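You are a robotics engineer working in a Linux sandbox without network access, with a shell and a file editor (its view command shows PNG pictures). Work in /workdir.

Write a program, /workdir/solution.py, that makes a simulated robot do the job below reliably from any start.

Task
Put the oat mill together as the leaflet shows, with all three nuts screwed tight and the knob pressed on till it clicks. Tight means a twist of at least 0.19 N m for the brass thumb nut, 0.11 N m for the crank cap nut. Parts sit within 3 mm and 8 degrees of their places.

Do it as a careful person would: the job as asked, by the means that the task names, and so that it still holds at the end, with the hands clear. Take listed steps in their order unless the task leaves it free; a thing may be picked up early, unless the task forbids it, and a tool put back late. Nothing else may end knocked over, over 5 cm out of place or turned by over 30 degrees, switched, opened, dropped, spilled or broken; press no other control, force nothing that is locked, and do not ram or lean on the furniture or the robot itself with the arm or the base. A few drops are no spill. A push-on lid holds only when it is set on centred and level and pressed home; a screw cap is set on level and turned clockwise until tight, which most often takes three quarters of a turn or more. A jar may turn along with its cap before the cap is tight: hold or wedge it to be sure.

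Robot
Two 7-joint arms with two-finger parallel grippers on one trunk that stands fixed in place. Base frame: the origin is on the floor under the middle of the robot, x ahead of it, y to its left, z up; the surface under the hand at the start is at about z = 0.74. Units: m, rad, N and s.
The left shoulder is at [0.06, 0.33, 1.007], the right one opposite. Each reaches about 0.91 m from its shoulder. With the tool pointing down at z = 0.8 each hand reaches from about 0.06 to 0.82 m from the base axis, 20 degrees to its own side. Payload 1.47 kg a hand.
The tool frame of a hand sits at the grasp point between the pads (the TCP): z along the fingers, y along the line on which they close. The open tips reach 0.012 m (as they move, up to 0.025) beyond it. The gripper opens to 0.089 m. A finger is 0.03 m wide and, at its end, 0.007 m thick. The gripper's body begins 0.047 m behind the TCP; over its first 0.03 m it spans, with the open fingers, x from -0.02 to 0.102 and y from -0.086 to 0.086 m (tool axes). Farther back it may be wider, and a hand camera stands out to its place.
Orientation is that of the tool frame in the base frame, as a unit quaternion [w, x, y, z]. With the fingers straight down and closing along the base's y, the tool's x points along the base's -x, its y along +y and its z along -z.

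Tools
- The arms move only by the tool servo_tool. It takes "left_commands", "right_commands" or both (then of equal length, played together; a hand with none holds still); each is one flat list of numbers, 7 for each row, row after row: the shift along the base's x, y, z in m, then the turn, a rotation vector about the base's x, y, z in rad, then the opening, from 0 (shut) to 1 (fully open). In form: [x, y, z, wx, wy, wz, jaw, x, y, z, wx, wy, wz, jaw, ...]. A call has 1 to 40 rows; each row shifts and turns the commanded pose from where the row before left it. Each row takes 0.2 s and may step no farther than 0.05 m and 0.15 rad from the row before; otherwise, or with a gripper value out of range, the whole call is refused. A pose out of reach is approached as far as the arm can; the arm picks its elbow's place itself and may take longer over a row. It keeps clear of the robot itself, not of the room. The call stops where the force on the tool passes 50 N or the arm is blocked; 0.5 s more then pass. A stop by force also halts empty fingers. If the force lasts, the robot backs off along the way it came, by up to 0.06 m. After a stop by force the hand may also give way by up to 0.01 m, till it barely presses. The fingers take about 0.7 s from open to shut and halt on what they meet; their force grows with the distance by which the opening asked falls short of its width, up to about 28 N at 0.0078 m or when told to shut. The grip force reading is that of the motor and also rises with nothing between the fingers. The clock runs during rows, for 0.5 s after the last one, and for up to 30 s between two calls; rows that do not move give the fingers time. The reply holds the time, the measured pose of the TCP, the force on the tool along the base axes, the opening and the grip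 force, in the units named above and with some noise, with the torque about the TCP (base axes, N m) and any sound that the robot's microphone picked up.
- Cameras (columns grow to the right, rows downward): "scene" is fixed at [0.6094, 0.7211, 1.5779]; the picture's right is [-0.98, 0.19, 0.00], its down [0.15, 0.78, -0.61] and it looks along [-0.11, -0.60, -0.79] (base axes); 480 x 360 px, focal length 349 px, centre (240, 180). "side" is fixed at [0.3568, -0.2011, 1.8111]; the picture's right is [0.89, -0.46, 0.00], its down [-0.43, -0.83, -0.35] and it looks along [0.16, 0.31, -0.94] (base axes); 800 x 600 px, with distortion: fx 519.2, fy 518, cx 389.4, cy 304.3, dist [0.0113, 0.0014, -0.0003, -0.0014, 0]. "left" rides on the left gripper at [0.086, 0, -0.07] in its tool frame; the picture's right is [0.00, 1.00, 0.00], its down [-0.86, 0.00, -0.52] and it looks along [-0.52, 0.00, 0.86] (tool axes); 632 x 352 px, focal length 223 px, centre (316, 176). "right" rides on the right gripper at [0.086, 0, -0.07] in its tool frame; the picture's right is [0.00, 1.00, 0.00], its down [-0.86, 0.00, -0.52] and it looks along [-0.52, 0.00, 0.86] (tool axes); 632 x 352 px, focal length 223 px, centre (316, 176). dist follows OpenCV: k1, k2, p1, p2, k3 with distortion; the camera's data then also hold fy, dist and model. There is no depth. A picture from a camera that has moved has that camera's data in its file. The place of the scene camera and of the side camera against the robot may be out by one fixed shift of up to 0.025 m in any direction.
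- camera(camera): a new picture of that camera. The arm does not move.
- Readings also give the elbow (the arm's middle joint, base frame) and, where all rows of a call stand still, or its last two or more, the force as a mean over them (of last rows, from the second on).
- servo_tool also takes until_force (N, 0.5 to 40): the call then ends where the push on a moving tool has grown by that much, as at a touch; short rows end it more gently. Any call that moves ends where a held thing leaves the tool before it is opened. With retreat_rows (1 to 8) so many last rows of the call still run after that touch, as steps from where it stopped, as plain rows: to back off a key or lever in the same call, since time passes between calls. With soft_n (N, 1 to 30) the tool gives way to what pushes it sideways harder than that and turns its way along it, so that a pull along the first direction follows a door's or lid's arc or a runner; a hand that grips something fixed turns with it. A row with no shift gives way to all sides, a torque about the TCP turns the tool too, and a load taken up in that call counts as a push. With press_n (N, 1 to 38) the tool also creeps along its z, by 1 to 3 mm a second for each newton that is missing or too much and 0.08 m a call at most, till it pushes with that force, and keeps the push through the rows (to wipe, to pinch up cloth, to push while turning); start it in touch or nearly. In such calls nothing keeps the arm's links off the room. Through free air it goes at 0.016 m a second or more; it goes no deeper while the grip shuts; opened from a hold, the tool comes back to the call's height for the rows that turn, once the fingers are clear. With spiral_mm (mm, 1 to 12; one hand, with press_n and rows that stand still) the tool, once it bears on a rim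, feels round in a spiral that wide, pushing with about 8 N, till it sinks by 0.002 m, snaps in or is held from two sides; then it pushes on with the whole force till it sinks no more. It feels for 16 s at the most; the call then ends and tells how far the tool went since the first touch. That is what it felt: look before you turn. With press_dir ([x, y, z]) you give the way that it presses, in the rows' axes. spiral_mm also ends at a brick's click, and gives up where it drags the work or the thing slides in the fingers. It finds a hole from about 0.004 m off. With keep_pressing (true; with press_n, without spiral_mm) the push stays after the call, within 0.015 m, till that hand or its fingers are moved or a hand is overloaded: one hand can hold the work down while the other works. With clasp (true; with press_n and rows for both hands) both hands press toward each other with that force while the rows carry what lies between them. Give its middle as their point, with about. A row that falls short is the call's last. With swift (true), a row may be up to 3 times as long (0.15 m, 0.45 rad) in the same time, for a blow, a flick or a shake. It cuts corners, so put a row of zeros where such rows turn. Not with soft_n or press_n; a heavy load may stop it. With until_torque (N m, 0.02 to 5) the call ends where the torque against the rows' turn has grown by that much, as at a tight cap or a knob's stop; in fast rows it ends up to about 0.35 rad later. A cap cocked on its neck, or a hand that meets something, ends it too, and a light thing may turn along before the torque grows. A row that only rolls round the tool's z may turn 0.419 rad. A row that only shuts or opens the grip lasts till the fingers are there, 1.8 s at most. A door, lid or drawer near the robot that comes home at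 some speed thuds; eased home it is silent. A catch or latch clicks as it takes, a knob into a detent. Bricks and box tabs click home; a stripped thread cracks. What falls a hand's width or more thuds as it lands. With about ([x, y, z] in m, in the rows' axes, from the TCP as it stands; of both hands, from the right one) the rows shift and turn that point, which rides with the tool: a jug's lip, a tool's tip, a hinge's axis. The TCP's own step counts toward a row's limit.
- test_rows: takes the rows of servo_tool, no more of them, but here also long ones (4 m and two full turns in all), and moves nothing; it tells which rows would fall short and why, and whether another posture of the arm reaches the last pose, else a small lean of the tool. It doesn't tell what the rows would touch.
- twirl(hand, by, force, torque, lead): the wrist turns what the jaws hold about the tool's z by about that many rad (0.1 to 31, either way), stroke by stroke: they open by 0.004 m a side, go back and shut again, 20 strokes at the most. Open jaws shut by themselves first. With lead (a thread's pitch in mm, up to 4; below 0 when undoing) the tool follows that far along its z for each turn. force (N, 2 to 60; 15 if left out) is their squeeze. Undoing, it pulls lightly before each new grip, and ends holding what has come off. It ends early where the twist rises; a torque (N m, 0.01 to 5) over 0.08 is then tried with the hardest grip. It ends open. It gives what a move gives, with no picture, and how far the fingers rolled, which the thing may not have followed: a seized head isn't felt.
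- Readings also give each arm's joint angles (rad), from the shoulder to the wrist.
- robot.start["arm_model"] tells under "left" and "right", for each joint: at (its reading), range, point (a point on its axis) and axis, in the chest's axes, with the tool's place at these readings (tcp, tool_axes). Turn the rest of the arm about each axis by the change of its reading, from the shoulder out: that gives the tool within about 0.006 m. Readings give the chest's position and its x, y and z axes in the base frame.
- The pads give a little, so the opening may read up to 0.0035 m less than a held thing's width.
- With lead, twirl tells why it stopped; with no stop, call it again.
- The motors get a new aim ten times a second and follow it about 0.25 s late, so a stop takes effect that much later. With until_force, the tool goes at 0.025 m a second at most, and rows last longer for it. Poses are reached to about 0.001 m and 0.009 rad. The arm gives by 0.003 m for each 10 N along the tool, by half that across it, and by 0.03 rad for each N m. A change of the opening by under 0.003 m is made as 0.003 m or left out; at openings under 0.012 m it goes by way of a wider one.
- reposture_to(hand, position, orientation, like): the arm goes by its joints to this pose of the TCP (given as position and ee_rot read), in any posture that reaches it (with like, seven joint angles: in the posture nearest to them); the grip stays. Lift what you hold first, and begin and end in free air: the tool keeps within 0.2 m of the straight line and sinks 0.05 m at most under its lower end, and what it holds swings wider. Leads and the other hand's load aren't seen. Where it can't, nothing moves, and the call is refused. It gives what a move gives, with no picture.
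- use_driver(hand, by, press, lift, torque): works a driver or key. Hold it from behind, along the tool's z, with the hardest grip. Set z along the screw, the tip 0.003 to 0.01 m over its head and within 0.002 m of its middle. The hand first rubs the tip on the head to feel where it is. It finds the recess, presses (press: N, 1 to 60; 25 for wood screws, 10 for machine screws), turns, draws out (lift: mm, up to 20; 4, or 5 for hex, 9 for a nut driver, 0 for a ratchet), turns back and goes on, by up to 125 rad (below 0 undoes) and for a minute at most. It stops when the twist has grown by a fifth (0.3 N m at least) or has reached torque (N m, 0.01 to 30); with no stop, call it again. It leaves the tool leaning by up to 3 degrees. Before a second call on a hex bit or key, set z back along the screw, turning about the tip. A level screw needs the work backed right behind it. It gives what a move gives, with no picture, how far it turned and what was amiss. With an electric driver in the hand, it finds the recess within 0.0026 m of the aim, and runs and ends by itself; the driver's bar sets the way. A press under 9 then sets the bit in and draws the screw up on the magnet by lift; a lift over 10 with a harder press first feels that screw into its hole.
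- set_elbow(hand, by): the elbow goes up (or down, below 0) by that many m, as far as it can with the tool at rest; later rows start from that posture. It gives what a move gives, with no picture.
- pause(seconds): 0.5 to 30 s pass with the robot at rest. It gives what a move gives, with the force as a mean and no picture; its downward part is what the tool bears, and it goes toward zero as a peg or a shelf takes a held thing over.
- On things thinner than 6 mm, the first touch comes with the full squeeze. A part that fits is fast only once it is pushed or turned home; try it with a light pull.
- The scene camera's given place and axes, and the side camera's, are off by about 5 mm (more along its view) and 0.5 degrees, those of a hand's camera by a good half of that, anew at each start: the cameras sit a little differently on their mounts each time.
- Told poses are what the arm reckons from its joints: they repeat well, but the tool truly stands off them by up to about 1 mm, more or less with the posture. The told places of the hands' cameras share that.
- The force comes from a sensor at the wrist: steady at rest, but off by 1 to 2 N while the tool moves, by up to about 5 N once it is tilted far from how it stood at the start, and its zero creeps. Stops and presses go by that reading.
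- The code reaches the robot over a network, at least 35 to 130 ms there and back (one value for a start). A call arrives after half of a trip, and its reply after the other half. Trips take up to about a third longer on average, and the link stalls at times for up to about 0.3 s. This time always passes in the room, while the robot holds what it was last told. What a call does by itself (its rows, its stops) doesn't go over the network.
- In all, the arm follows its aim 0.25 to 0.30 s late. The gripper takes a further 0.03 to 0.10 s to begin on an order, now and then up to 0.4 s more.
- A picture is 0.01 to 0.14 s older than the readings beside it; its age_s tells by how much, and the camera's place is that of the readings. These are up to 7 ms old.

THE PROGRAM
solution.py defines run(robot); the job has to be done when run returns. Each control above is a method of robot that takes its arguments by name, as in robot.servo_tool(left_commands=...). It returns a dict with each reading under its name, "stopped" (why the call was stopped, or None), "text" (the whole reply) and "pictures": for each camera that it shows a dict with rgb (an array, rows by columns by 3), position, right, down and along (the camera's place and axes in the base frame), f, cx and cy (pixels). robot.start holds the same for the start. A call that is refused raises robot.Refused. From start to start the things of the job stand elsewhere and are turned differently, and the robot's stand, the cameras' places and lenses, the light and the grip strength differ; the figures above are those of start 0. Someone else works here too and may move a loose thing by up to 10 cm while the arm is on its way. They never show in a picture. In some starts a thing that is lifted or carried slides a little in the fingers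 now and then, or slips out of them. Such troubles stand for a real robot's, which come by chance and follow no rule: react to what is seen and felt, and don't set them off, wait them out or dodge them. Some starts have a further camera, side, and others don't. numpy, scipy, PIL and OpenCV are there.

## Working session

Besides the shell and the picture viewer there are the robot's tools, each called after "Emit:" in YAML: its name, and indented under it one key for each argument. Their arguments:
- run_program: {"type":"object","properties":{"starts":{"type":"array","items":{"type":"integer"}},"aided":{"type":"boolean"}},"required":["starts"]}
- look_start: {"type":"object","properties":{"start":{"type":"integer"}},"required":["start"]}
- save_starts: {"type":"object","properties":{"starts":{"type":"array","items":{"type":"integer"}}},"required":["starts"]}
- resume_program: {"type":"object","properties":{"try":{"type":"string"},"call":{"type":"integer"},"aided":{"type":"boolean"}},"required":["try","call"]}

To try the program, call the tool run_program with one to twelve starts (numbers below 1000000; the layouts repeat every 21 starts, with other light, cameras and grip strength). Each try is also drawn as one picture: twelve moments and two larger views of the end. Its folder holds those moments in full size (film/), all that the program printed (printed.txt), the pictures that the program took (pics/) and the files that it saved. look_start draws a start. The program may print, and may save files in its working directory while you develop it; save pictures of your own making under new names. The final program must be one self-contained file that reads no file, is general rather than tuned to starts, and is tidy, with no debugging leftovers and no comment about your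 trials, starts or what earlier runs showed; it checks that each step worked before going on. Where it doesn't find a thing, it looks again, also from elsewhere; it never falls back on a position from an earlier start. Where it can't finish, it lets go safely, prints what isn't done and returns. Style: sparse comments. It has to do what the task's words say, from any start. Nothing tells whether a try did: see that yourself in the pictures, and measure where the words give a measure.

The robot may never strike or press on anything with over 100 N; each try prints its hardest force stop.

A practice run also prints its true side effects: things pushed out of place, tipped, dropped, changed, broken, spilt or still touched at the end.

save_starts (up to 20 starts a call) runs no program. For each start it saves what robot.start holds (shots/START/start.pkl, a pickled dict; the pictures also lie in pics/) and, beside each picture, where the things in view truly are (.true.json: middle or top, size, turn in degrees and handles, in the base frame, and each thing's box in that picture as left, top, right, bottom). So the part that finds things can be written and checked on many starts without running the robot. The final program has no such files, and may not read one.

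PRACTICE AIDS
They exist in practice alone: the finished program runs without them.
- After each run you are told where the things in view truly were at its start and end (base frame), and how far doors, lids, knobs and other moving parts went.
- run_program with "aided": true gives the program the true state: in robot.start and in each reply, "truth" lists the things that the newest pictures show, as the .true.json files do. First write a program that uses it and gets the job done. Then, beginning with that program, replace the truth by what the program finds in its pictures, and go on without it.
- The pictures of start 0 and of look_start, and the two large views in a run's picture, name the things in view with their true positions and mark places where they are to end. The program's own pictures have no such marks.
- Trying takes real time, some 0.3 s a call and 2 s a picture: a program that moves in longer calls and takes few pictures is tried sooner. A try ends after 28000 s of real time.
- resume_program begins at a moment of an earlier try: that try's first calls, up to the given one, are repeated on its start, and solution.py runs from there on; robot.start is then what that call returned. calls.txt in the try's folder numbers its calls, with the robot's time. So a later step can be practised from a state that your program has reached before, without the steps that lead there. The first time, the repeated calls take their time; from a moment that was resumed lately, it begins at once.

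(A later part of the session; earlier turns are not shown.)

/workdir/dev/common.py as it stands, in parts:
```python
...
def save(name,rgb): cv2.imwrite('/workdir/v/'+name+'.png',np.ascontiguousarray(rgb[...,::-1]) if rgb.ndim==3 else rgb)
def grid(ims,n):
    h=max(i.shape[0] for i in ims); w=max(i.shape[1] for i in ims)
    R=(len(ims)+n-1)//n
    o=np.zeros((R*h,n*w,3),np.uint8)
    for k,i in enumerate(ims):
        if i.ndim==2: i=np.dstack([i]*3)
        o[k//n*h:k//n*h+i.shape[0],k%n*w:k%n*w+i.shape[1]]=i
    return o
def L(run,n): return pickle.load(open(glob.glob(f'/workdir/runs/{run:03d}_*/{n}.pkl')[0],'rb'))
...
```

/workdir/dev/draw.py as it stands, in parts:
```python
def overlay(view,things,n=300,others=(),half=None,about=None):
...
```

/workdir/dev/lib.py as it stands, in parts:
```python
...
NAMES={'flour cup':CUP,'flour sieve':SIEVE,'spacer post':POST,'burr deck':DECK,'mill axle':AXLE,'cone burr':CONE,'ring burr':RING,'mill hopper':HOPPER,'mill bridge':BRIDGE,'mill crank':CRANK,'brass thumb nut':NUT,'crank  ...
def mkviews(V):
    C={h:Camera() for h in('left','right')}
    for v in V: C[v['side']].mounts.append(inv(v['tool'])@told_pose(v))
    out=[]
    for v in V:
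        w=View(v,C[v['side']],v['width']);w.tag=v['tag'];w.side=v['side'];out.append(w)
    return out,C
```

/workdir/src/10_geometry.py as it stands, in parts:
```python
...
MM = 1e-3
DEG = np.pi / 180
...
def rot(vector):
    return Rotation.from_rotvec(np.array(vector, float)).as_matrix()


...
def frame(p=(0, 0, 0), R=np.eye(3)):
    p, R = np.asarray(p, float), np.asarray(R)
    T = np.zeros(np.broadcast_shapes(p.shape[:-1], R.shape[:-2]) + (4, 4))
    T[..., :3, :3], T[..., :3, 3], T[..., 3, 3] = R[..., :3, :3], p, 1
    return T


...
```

```bash
cd /workdir && for f in common lib draw f1 ba ba2 t2 t3; do echo "#### $f"; cat dev/$f.py; done
```

```text
#### common
import json,pickle,glob,numpy as np,cv2
def truth(s):
    out=[]
    for f in sorted(glob.glob(f'/workdir/shots/{s}/pics/*.true.json')):
        for t in json.load(open(f))['things']:
            c=t.get('centre') or t.get('top')
            if not any(o['name']==t['name'] and (o.get('centre') or o.get('top'))==c for o in out): out.append(t)
    return sorted(out,key=lambda t:t['name'])
def start(s): return pickle.load(open(f'/workdir/shots/{s}/start.pkl','rb'))
def save(name,rgb): cv2.imwrite('/workdir/v/'+name+'.png',np.ascontiguousarray(rgb[...,::-1]) if rgb.ndim==3 else rgb)
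def grid(ims,n):
    h=max(i.shape[0] for i in ims); w=max(i.shape[1] for i in ims)
    R=(len(ims)+n-1)//n
    o=np.zeros((R*h,n*w,3),np.uint8)
    for k,i in enumerate(ims):
        if i.ndim==2: i=np.dstack([i]*3)
        o[k//n*h:k//n*h+i.shape[0],k%n*w:k%n*w+i.shape[1]]=i
    return o
def L(run,n): return pickle.load(open(glob.glob(f'/workdir/runs/{run:03d}_*/{n}.pkl')[0],'rb'))
def proj(p,X):
    d=np.asarray(X,float)-p['position']; z=d@p['along']
    return np.stack([p['cx']+p['f']*(d@p['right'])/z,p['cy']+p['f']*(d@p['down'])/z],-1)
def rect(p,X,half=.04,n=400,interp=cv2.INTER_CUBIC):
    """virtual camera looking at X, upright"""
    X=np.array(X,float); a=X-p['position']; D=np.linalg.norm(a); a/=D
    r=-p['right']+a*(a@p['right']); r/=np.linalg.norm(r); d=np.cross(a,r)
    g=np.linspace(-half,half,n); U,V=np.meshgrid(g,g)
    uv=(proj(p,X+U[...,None]*r+V[...,None]*d)-.5).astype(np.float32)
    return cv2.remap(p['rgb'],uv[...,0],uv[...,1],interp)
def ray(p,u,v):
    d=p['along']+p['right']*(u-p['cx'])/p['f']+p['down']*(v-p['cy'])/p['f']; return p['position'],d/np.linalg.norm(d)
def tri(rs):
    A=sum(np.eye(3)-np.outer(d,d) for o,d in rs); b=sum((np.eye(3)-np.outer(d,d))@o for o,d in rs); return np.linalg.solve(A,b)
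def onz(p,u,v,z):
    o,d=ray(p,u,v); return o+d*(z-o[2])/d[2]
np.set_printoptions(suppress=True,precision=4,linewidth=170)
def plane(p,O,U,V,ur,vr,s=5,step=10):
    """rectify onto plane O+u*U+v*V (mm), with a grid"""
    u=np.arange(ur[0]*s,ur[1]*s)/s; v=np.arange(vr[0]*s,vr[1]*s)/s; A,B=np.meshgrid(u,v)
    uv=(proj(p,np.array(O)+1e-3*(A[...,None]*np.array(U)+B[...,None]*np.array(V)))-.5).astype(np.float32)
    im=cv2.remap(p['rgb'],uv[...,0],uv[...,1],cv2.INTER_CUBIC); o=im.copy()
    for a in range(int(np.ceil(ur[0]/step))*step,ur[1],step): x=int((a-ur[0])*s); cv2.line(o,(x,0),(x,9999),(0,200,255),1); cv2.putText(im,str(a),(x+1,10),0,.35,(255,0,0),1)
    for a in range(int(np.ceil(vr[0]/step))*step,vr[1],step): y=int((a-vr[0])*s); cv2.line(o,(0,y),(9999,y),(0,200,255),1); cv2.putText(im,str(a),(0,y-1),0,.35,(255,0,0),1)
    return cv2.addWeighted(im,.75,o,.25,0)
#### lib
from common import *
import time
exec(compile(''.join(open(f).read() for f in sorted(glob.glob('/workdir/src/*.py'))),'solution','exec'))
exec(open('/workdir/dev/draw.py').read())
NAMES={'flour cup':CUP,'flour sieve':SIEVE,'spacer post':POST,'burr deck':DECK,'mill axle':AXLE,'cone burr':CONE,'ring burr':RING,'mill hopper':HOPPER,'mill bridge':BRIDGE,'mill crank':CRANK,'brass thumb nut':NUT,'crank cap nut':CAP,'knob':KNOB}
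def mkviews(V):
    C={h:Camera() for h in('left','right')}
    for v in V: C[v['side']].mounts.append(inv(v['tool'])@told_pose(v))
    out=[]
    for v in V:
        w=View(v,C[v['side']],v['width']);w.tag=v['tag'];w.side=v['side'];out.append(w)
    return out,C
#### draw
def overlay(view,things,n=300,others=(),half=None,about=None):
    sh,T=things[0]
    X=apply(T,sh.centre) if about is None else about; half=half or sh.radius*1.15
    P=view.pose;a=unit(X-P[:3,3]);r=unit(-P[:3,0]+a*(a@P[:3,0]));d=np.cross(a,r);D=norm(X-P[:3,3])
    g=np.linspace(-half,half,n);U,W=np.meshgrid(g,g)
    im=sample(view.rgb,view.pixels(X+U[...,None]*r+W[...,None]*d),cv2.INTER_CUBIC).copy()
    for k,(sh,T) in enumerate(things):
        q=view.edges(sh,T,others)[0]-P[:3,3]
        for u,v in zip((q@r)/(q@a)*D,(q@d)/(q@a)*D):
            if max(abs(u),abs(v))<half: cv2.circle(im,(int((u/half+1)/2*(n-1)*16),int((v/half+1)/2*(n-1)*16)),9,[(0,255,255),(255,0,255)][min(k,1)],-1,cv2.LINE_AA,4)
    return im
def pp(T): return f'[{T[0,3]*1e3:.1f} {T[1,3]*1e3:.1f} {T[2,3]*1e3:.1f} yaw {bearing(T[:3,0])/DEG:.1f} lean {lean(T)/DEG:.1f}@{bearing(T[:3,2])/DEG:.0f}]'
#### f1
import time;t=time.time()
from lib import *
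print(time.time()-t)
V,C=mkviews(L(9,'views'))
for h,x in(('left',[-1.14,-2.14,-4.06,-0.11,0.14,-0.24]),('right',[0.44,-0.3,-5.15,0.37,-0.11,-0.14])): x=np.array(x);C[h].error=frame(x[:3]*MM,rot(x[3:]*DEG))
ims=[]
def pose(sh,c,yaw,w=(0,0,0)): return frame(c,rot(np.array(w)*DEG)@rot(EZ*yaw*DEG))@frame(-sh.centre)
S=[('flour cup',(.434,.244,.767),0,0),('flour sieve',(.481,.445,.758),0,0),('spacer post',(.393,.132,.768),0,0),('ring burr',(.512,.24,.76),28,0),('mill hopper',(.556,.467,.767),0,(-13,0,0)),('brass thumb nut',(.482,.177,.757),0,0),('burr deck',(.477,.034,.759),31,0),('mill axle',(.682,-.075,.806),-90,0),('cone burr',(.723,-.264,.763),6,0),('mill bridge',(.414,-.131,.752),98,(2,-14,0)),('mill crank',(.484,-.219,.767),-90,(14,0,0)),('crank cap nut',(.592,-.215,.758),0,0),('knob',(.536,-.358,.752),0,(30,88,0)),('calib',(.632,.09,.833),-90,0)]
for n,c,yaw,w in S:
    sh=NAMES.get(n,BASE);vs=[v for v in V if v.tag.split('/')[0]==n and 'side' not in v.tag][:4]
    if sh is BASE: vs=V[53:59]
    T=pose(sh,c,yaw,np.ones(3)*w);t=time.time()
    T=refine(sh,T,vs,reaches=(8,6,4,3,2,1.5,1,1));t=time.time()-t
    sub=[refine(sh,T,[v],leeway((3,3,.01),(.01,.01,5)),(2,1,1)) for v in vs]
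    print(n,pp(T),round(agreement(sh,T,vs),2),round(t,2),' '.join(str(((s-T)[:2,3]*1e3).round(1)) for s in sub))
    ims+=[overlay(v,[(sh,T)],270) for v in (vs[0],vs[-1])]
save('a',grid(ims,7))
#### ba
from common import *
exec(open('../src/10_geometry.py').read())
import time
def cam(p): return frame(p['position'],np.c_[p['right'],p['down'],p['along']])
sift=cv2.SIFT_create(contrastThreshold=.02,enable_precise_upscale=True)
mask=np.ones((352,632),np.uint8);mask[200:]=0;mask[200:325,245:387]=1
for s in (0,3,4,6,7,16):
  V0=pickle.load(open(f'../runs/008_start{s}/views.pkl','rb'))
  for side in('left','right'):
    V=[v for v in V0 if v['side']==side]
    M=np.mean([inv(v['tool'])@cam(v) for v in V],0)
    F=[]
    for v in V:
        k,d=sift.detectAndCompute(cv2.cvtColor(v['rgb'],cv2.COLOR_RGB2GRAY),mask);F.append((np.array([q.pt for q in k])+.5-[316,176],d))
    I=[];U=[]
    for i,j in itertools.combinations(range(len(V)),2):
        for a,b in cv2.BFMatcher().knnMatch(F[i][1],F[j][1],k=2):
            if a.distance<.75*b.distance: I.append((i,j));U.append((F[i][0][a.queryIdx],F[j][0][a.trainIdx]))
    I=np.array(I);U=np.array(U);C=np.array([cam(v) for v in V]);f=V[0]['f']
    def res(x,sel=slice(None)):
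        x=np.r_[x,np.zeros(10-len(x))]
        T=(C@frame(x[:3]*MM,rot(x[3:6]*DEG)))[I[sel]];u=(U[sel]-x[6:8])/(f+x[8]);u=u*(1+x[9]*.01*dot(u,u)[...,None])
        d=unit(np.einsum('nkij,nkj->nki',T[...,:3,:3],np.dstack([u,np.ones(u.shape[:2])])))
        b=unit(T[:,1,:3,3]-T[:,0,:3,3]);n0=np.cross(b,d[:,0]);n1=np.cross(b,d[:,1])
        return f*dot(n0,d[:,1])/np.hypot(norm(n0),norm(n1))
    ok=abs(res(np.zeros(6)))<6
    x=least_squares(res,np.zeros(6),loss='cauchy',f_scale=.5,args=(ok,)).x;ok=abs(res(x))<1.5
    r=least_squares(res,x,loss='cauchy',f_scale=.2,args=(ok,));sd=np.median(abs(r.fun))*1.48
    print(s,side,(M[:3,3]*1e3).round(1),M[0,2].round(4),ok.sum(),sd.round(2),r.x.round(2),(sd*np.sqrt(np.diag(inv(r.jac.T@r.jac)))).round(2),least_squares(res,np.r_[r.x,0,0,0,0],loss='cauchy',f_scale=.2,args=(ok,)).x[6:].round(2))
#### ba2
from common import *
exec(open('../src/10_geometry.py').read())
import time
def cam(p): return frame(p['position'],np.c_[p['right'],p['down'],p['along']])
sift=cv2.SIFT_create(contrastThreshold=.02,enable_precise_upscale=True)
mask=np.ones((352,632),np.uint8);mask[200:]=0;mask[200:325,245:387]=1
OUT={}
for s in (21,):
  V0=pickle.load(open(f'../runs/009_start{s}/views.pkl','rb'))
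  for side in('left','right'):
    V=[v for v in V0 if v['side']==side and v['tag']!='jaw']
    M=np.mean([inv(v['tool'])@cam(v) for v in V],0)
    F=[]
    for v in V:
        k,d=sift.detectAndCompute(cv2.cvtColor(v['rgb'],cv2.COLOR_RGB2GRAY),mask);F.append((np.array([q.pt for q in k])+.5-[316,176],d))
    I=[];U=[]
    for i,j in itertools.combinations(range(len(V)),2):
        for a,b in cv2.BFMatcher().knnMatch(F[i][1],F[j][1],k=2):
            if a.distance<.75*b.distance: I.append((i,j));U.append((F[i][0][a.queryIdx],F[j][0][a.trainIdx]))
    I=np.array(I);U=np.array(U);C=np.array([cam(v) for v in V]);f=V[0]['f']
    def res(x,sel=slice(None)):
        x=np.r_[x,np.zeros(10-len(x))]
        T=(C@frame(x[:3]*MM,rot(x[3:6]*DEG)))[I[sel]];u=(U[sel]-x[6:8])/(f+x[8]);u=u*(1+x[9]*.01*dot(u,u)[...,None])
        d=unit(np.einsum('nkij,nkj->nki',T[...,:3,:3],np.dstack([u,np.ones(u.shape[:2])])))
        b=unit(T[:,1,:3,3]-T[:,0,:3,3]);n0=np.cross(b,d[:,0]);n1=np.cross(b,d[:,1])
        return f*dot(n0,d[:,1])/np.hypot(norm(n0),norm(n1))
    ok=abs(res(np.zeros(6)))<6
    x=least_squares(res,np.zeros(6),loss='cauchy',f_scale=.5,args=(ok,)).x;ok=abs(res(x))<1.5
    r=least_squares(res,x,loss='cauchy',f_scale=.2,args=(ok,));sd=np.median(abs(r.fun))*1.48
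    print(s,side,(M[:3,3]*1e3).round(1),M[0,2].round(4),ok.sum(),sd.round(2),r.x.round(2),(sd*np.sqrt(np.diag(inv(r.jac.T@r.jac)))).round(2),least_squares(res,np.r_[r.x,0,0,0,0],loss='cauchy',f_scale=.2,args=(ok,)).x[6:].round(2))
    for v in V0:
        if v['side']==side:
            T=cam(v)@frame(r.x[:3]*MM,rot(r.x[3:]*DEG)); v['told']=cam(v); v['position'],v['right'],v['down'],v['along']=T[:3,3],T[:3,0],T[:3,1],T[:3,2]
    print('calib only',least_squares(res,x,loss='cauchy',f_scale=.2,args=(ok&(I.max(1)<10),)).x.round(2))
pickle.dump(V0,open('/workdir/runs/009_start21/cal.pkl','wb'))
#### t2

import pickle,time
def find_red(pics):
    gx,gy=np.meshgrid(np.arange(.25,.85,.004),np.arange(-.45,.45,.004),indexing='ij');X=np.dstack([gx,gy,gx*0+.767]);S=0
    for p in pics:
        d=X-p['position'];z=np.maximum(d@p['along'],1e-3)
        im=cv2.remap(p['rgb'],np.float32(p['cx']+p['f']*(d@p['right'])/z),np.float32(p['cy']+p['f']*(d@p['down'])/z),1).astype(np.float32)
        S=S+cv2.blur(np.float32((im[...,0]>1.45*im[...,1]+5)&(im[...,1]<1.25*im[...,2]+5)),(20,20))
    return X.reshape(-1,3)[np.argmax(cv2.GaussianBlur(S,(0,0),6))]
def run(robot):
    A=[Arm(robot,h) for h in('left','right')];out=[]
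    def look(a,tag):
        p=dict(robot.camera(camera=a.side)['pictures'][a.side]);p.update(side=a.side,tag=tag,width=a.width,tool=a.pose,joints=a.joints);out.append(p)
    def go(a,T):
        while not a.reaches(T[None],.01)[0] and norm(T[:3,3]-a.shoulder)>.6: T=shifted(T,-.01*unit((T[:3,3]-a.shoulder)*[1,1,0]))
        s=a.move(T);dq=abs(a.joints-a.posture(T)).max()
        if s or dq>.5 or norm((a.pose-T)[:3,3])>.004: print(a.side,T[:3,3].round(2),s,(a.joints-a.posture(T)).round(2))
    park=lambda a:upright_tool([.42,.3*a.sign+.04,1.08],0)
    for a in A: a.reposture(park(a))
    m=find_red(robot.start['pictures'].values())
    for a in A:
        for dx,dy,yaw in[(-.14,.33,-1),(-.14,.18,-1),(-.14,.03,-1),(.03,.08,-1),(.03,.24,-1),(.03,.34,1),(-.08,.3,1),(-.03,.12,1)]:
            go(a,upright_tool([m[0]+dx,m[1]+dy*a.sign,1.0],yaw*a.sign*np.pi/2));look(a,'survey')
        go(a,park(a))
    m=find_red(out)
    for a in A:
        for yaw in np.linspace(-2.6,2.6,6):
            go(a,upright_tool([m[0]-.02,m[1],.96],bearing(m-a.shoulder)+yaw));look(a,'calib')
        go(a,park(a))
    pickle.dump(out,open('views.pkl','wb'))
#### t3

import pickle,time
def run(robot):
    A=[Arm(robot,h) for h in('left','right')];out=[];log=open('log.txt','w')
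    def look(a,tag):
        r=robot.camera(camera=a.side);p=dict(r['pictures'][a.side]);p.update(side=a.side,tag=tag,width=a.width,tool=a.pose,joints=a.joints,truth=r['truth']);out.append(p)
    park=lambda a:upright_tool([.42,.3*a.sign+.04,1.08],0)
    for a in A: a.reposture(park(a))
    tr=[(t['name'],np.array(t['centre']),t['size']) for t in robot.start['truth']]
    m=[t[1] for t in tr if t[0]=='mill axle'][0]+[-.05,.165,0]
    tr+=[('knob',np.array([.541,-.361,.752]),[.035,.035,.026])]
    ob=tr+[('rod',np.array([m[0],m[1]+d,.83]),[.01,.01,.18]) for d in(-.065,.065)]
    pts=np.concatenate([c+np.array(list(itertools.product(*[np.linspace(-1,1,9)]*3)))*[s[0]/2,s[0]/2,s[2]/2] for n,c,s in ob]+[np.array([[.79+.5*z,y,.74+z] for z in np.arange(0,.3,.01) for y in np.arange(-.12,.34,.01)])])
    for a in A:
        az=bearing(m-a.shoulder)
        for yaw,pitch,roll in[(-2.5,0,0),(-1.6,0,0),(-.5,0,0),(.5,0,0),(1.6,0,0),(2.5,0,0),(2.5,-.4,0),(-2.5,-.4,0),(1.5,0,.4),(-1.5,0,-.4),(1.6,.4,0),(-1.6,.4,0)]:
            T=upright_tool([m[0]-.05,m[1]+.03*a.sign,.98],az+yaw)@frame(R=rot([roll,pitch,0]))
            if a.reaches(T[None])[0]: a.reposture(T);look(a,'calib')
        for n,c,s in tr:
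            if (c[1]>.06)!=(a.sign>0) or (n=='spacer post' and c[0]>.5): continue
            for pitch,back,up,cnt in[(-.65,.035,.02,2),(0,0,.03,3),(.5,-.03,.03,1)]:
                yaws=np.arange(0,6.28,.15);p=c*[1,1,0]+EZ*max(c[2]+up+(s[2]/2 if pitch>-.1 else 0),.782)
                Ts=upright_tool(p+heading(yaws)*(back+(s[0]/2 if pitch<0 else 0)),yaws)@frame(R=rot([0,pitch,0]))
                hi=Ts.copy();hi[:,2,3]=.97
                ok=a.reaches(Ts,.01)&a.reaches(hi)
                for dz in(0,.05,.1): ok&=box_distance(apply_all(inv(shifted(Ts,dz*EZ)),pts),hand_boxes(FULL_OPENING)).min(1)>.008
                idx=np.flatnonzero(ok)
                if not len(idx): continue
                for i in idx[np.unique(np.linspace(0,len(idx),cnt,endpoint=False).astype(int))]:
                    a.reposture(hi[i]);st=a.move(Ts[i]);look(a,n+{-.65:'/side',0:'/obl',.5:'/top'}[pitch]);a.move(hi[i],rest=0)
                    if st: print(n,st,file=log)
        a.reposture(upright_tool([.57,-.15 if a.sign<0 else .3,1.0],np.pi/2*a.sign));a.move(shifted(a.pose,-.16*EZ))
        for w in(.0887,.07,.054,.04,.026,.018,.008):
            a.open(w);a.move(a.pose,rest=3);look(a,'jaw')
        a.open(1);a.move(shifted(a.pose,.16*EZ))
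        a.reposture(park(a))
    pickle.dump(out,open('views.pkl','wb'))
```

View /workdir/start0/pics/000_side.png

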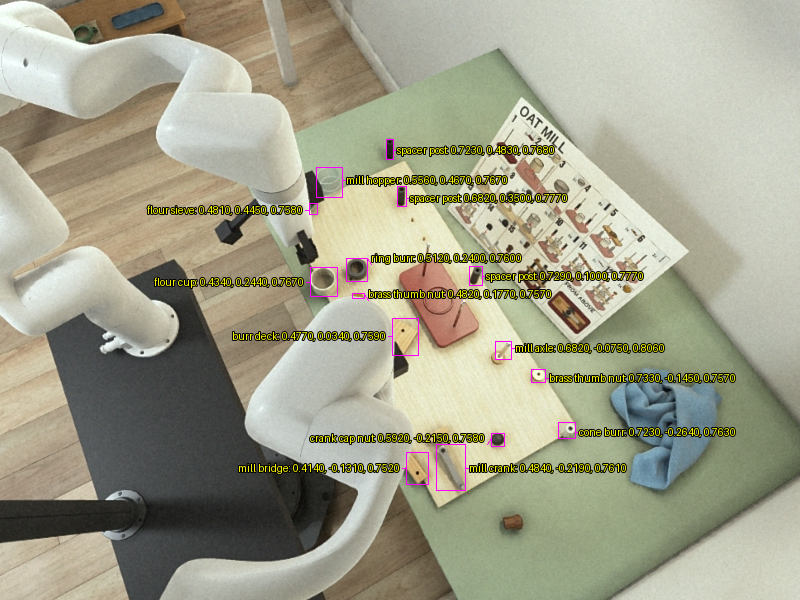

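View /workdir/start0/pics/000_scene.png

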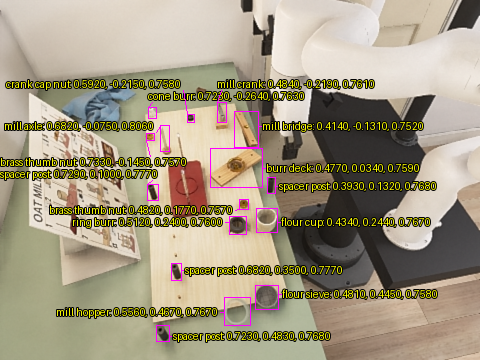

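```bash
cd /workdir/dev && python f1.py && ls ../v ../runs/005_start0 ../runs/006_start0 ../runs/004_start0 ../runs/007_start0 | head -150
```

```text
0.7599642276763916
flour cup [433.4 244.0 749.4 yaw -0.0 lean 0.2@47] 0.65 0.11 [-0.   0.1] [-0.1  0.1] [0. 0.] [ 0.1 -0.1]
flour sieve [480.4 445.3 749.2 yaw 0.0 lean 0.1@7] 0.59 0.1 [ 0. -0.] [0. 0.] [0.1 0.1] [-0.1 -0. ]
spacer post [392.2 131.6 740.2 yaw -0.0 lean 0.4@41] 0.73 0.08 [ 0.5 -0.1] [-0.1 -0.1] [0.1 0.4] [0.1 0.1]
ring burr [511.2 240.0 749.2 yaw 27.8 lean 0.3@-18] 0.54 0.12 [-0.   0.4] [-0.2  0. ] [ 0.  -0.1] [ 0.4 -0.2]
mill hopper [553.9 461.9 745.8 yaw -0.7 lean 14.3@79] 0.36 0.1 [-0.1  0.7] [-0.2 -0.2] [ 0.1 -0.1] [-0.4  0. ]
brass thumb nut [480.9 176.8 749.1 yaw -0.0 lean 2.1@22] 0.63 0.08 [0.  0.3] [ 0.2 -0. ] [-0.1 -0. ] [-0.  0.]
burr deck [477.2 33.3 748.9 yaw 30.8 lean 0.2@65] 0.53 0.16 [-0.2  0.1] [ 0.  -0.1] [0.4 0.1] [ 0.1 -0. ]
mill axle [682.1 -75.9 749.1 yaw -87.1 lean 0.2@23] 0.53 0.13 [-0.4  0.1] [-0.3  0.5] [0.4 0.7] [-0.3 -0.1]
cone burr [724.0 -265.7 749.2 yaw 6.0 lean 3.0@136] 0.46 0.11 [-0.  -0.1] [-0.1  0.2] [0.6 0.2] [-0.1  0. ]
mill bridge [415.6 -132.0 746.2 yaw 98.3 lean 14.7@-180] 0.74 0.12 [-0.1  0.4] [ 0.1 -0. ] [0.  0.3] [-0.1 -0.4]
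mill crank [484.5 -178.9 750.8 yaw -89.9 lean 13.7@-94] 0.43 0.15 [0.1 0. ] [ 0.2 -0.1] [-0.1  0.1] [-0.1 -0.1]
crank cap nut [592.0 -215.7 749.0 yaw -0.0 lean 0.2@-113] 0.56 0.1 [-0.2  0.2] [ 0.1 -0.1] [0.2 0.1] [-0.1 -0.2]
knob [522.2 -351.5 752.9 yaw 61.3 lean 87.8@-22] 0.46 0.1 [ 0.3 -0. ] [ 0.6 -0.4] [-0.2 -0.4] [-0.1  0.5]
calib [632.0 89.0 748.5 yaw -90.0 lean 0.2@102] 0.59 0.32 [0.2 0.1] [-0.1  0.3] [-0.  -0.2] [-0.1  0.3] [0.3 0.2] [ 0.4 -0.2]
../runs/004_start0:
calls.txt
film
film.png
leaf00.pkl
leaf01.pkl
leaf02.pkl
leaf10.pkl
leaf11.pkl
leaf12.pkl
leaf20.pkl
leaf21.pkl
leaf22.pkl
pics
printed.txt
solution.py

../runs/005_start0:
axle0.pkl
axle1.pkl
axle2.pkl
axle3.pkl
base0.pkl
base1.pkl
base2.pkl
base3.pkl
base4.pkl
bridge0.pkl
bridge1.pkl
bridge2.pkl
bridge3.pkl
calls.txt
cap0.pkl
cap1.pkl
cap2.pkl
cap3.pkl
cone0.pkl
cone1.pkl
cone2.pkl
cone3.pkl
crank0.pkl
crank1.pkl
crank2.pkl
crank3.pkl
cup0.pkl
cup1.pkl
cup2.pkl
cup3.pkl
deck0.pkl
deck1.pkl
deck2.pkl
deck3.pkl
film
film.png
grip0.pkl
grip1.pkl
grip2.pkl
grip3.pkl
grip4.pkl
hopper0.pkl
hopper1.pkl
hopper2.pkl
hopper3.pkl
knob0.pkl
knob1.pkl
knob2.pkl
knob3.pkl
nut0.pkl
nut1.pkl
nut2.pkl
nut3.pkl
own0.pkl
own1.pkl
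own2.pkl
own3.pkl
own4.pkl
pics
post0.pkl
post1.pkl
post2.pkl
post3.pkl
printed.txt
ring0.pkl
ring1.pkl
ring2.pkl
ring3.pkl
sieve0.pkl
sieve1.pkl
sieve2.pkl
sieve3.pkl
solution.py

../runs/006_start0:
axle0.pkl
axle1.pkl
axle2.pkl
axle3.pkl
base0.pkl
base1.pkl
base2.pkl
base3.pkl
base4.pkl
bridge0.pkl
bridge1.pkl
bridge2.pkl
bridge3.pkl
calls.txt
cap0.pkl
cap1.pkl
cap2.pkl
cap3.pkl
cone0.pkl
cone1.pkl
cone2.pkl
cone3.pkl
crank0.pkl
crank1.pkl
crank2.pkl
crank3.pkl
deck0.pkl
deck1.pkl
deck2.pkl
deck3.pkl
film
film.png
grip0.pkl
grip1.pkl
grip2.pkl
grip3.pkl
grip4.pkl
grip5.pkl
knob0.pkl
knob1.pkl
knob2.pkl
knob3.pkl
own0.pkl
own1.pkl
own2.pkl
own3.pkl
own4.pkl
own5.pkl
pics
printed.txt
solution.py

../runs/007_start0:
calls.txt
film
film.png
pics
```

View /workdir/v/a.png

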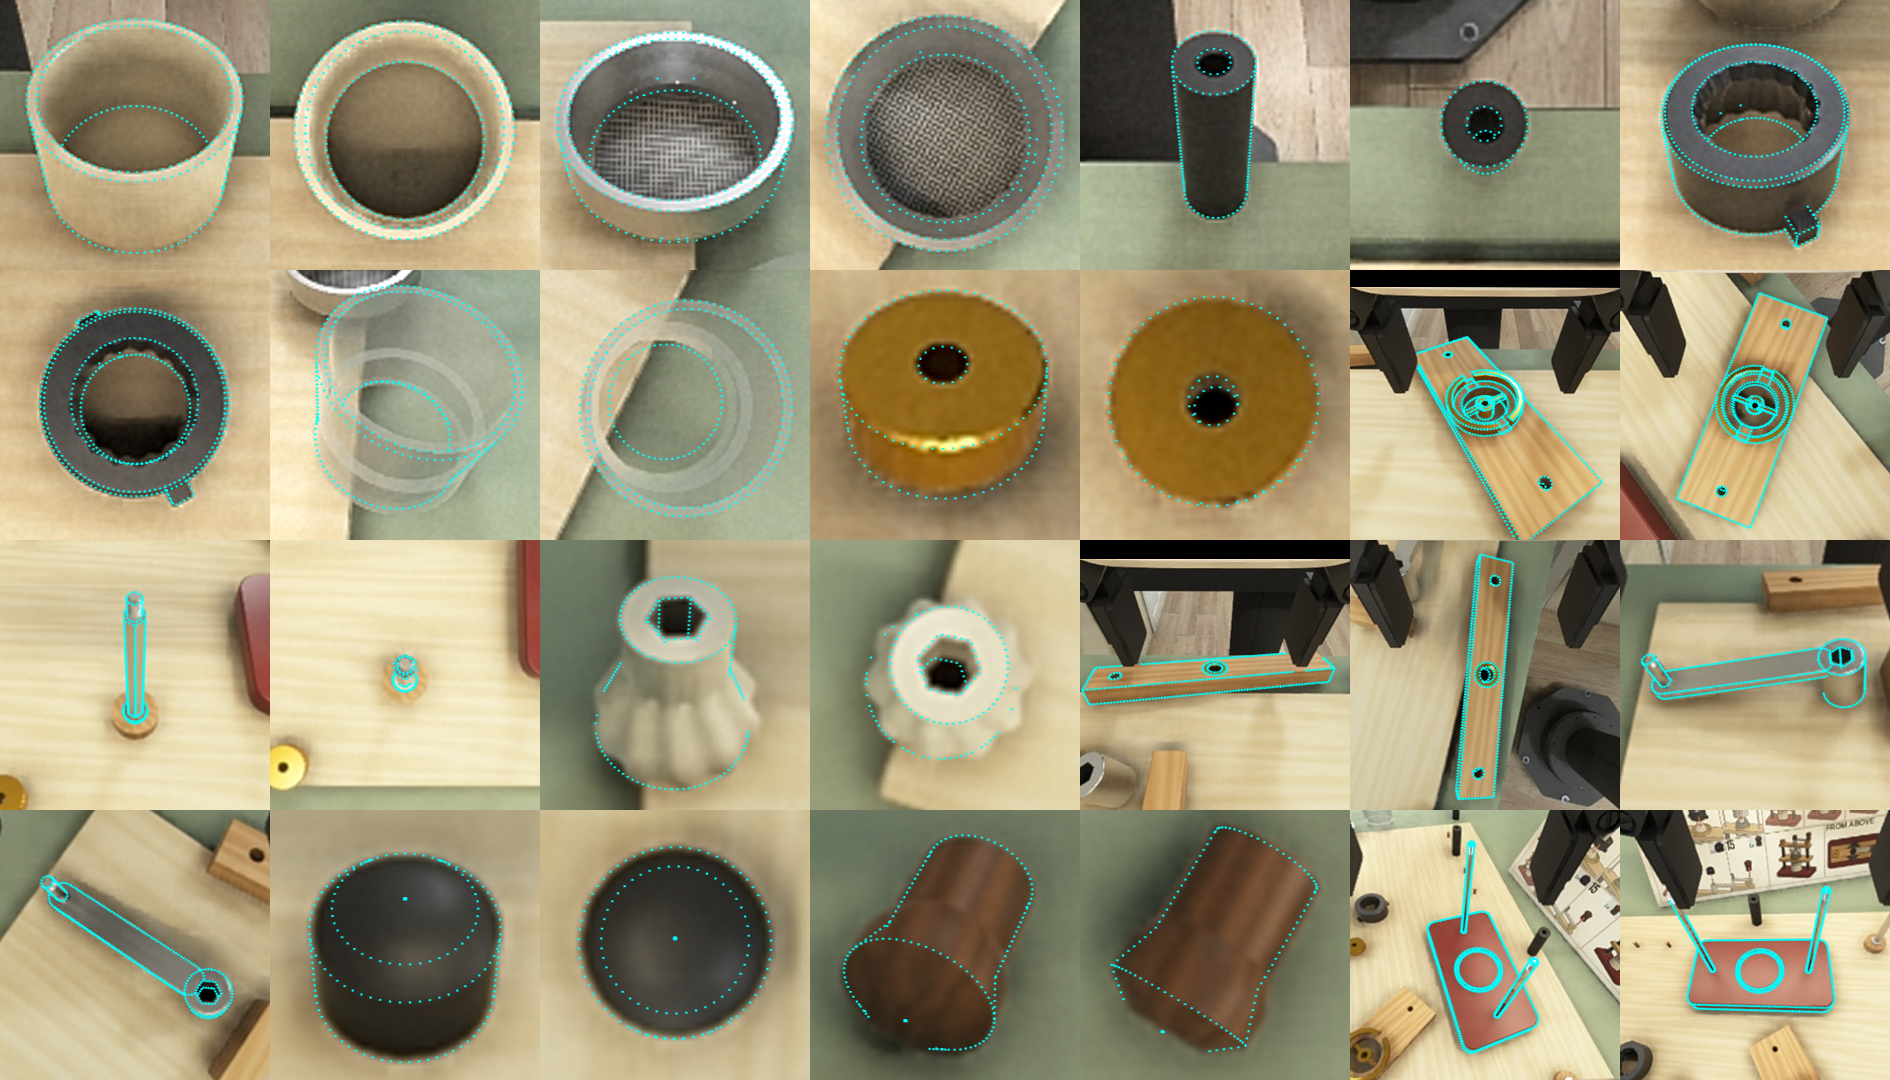

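```bash
cd /workdir/dev && ls ../v; cat > q.py <<'E'
from lib import *
V,C=mkviews(L(9,'views'))
for h,x in(('left',[-1.14,-2.14,-4.06,-0.11,0.14,-0.24]),('right',[0.44,-0.3,-5.15,0.37,-0.11,-0.14])): x=np.array(x);C[h].error=frame(x[:3]*MM,rot(x[3:]*DEG))
ims=[]
for n,c in [('mill hopper',(.555,.467,.767)),('knob',(.538,-.358,.752)),('cone burr',(.724,-.2657,.763)),('flour sieve',(.481,.445,.758)),('brass thumb nut',(.481,.177,.757)),('crank cap nut',(.592,-.2157,.758))]:
    for v in [v for v in V if v.tag.split('/')[0]==n][:6]:
        sh=NAMES[n]
        ims.append(overlay(v,[(sh,frame((0,0,0)))],300,about=np.array(c)))
    while len(ims)%6: ims.append(ims[-1]*0)
save('a',grid(ims,6))
E
python q.py
```

```text
a.png
b.png
```

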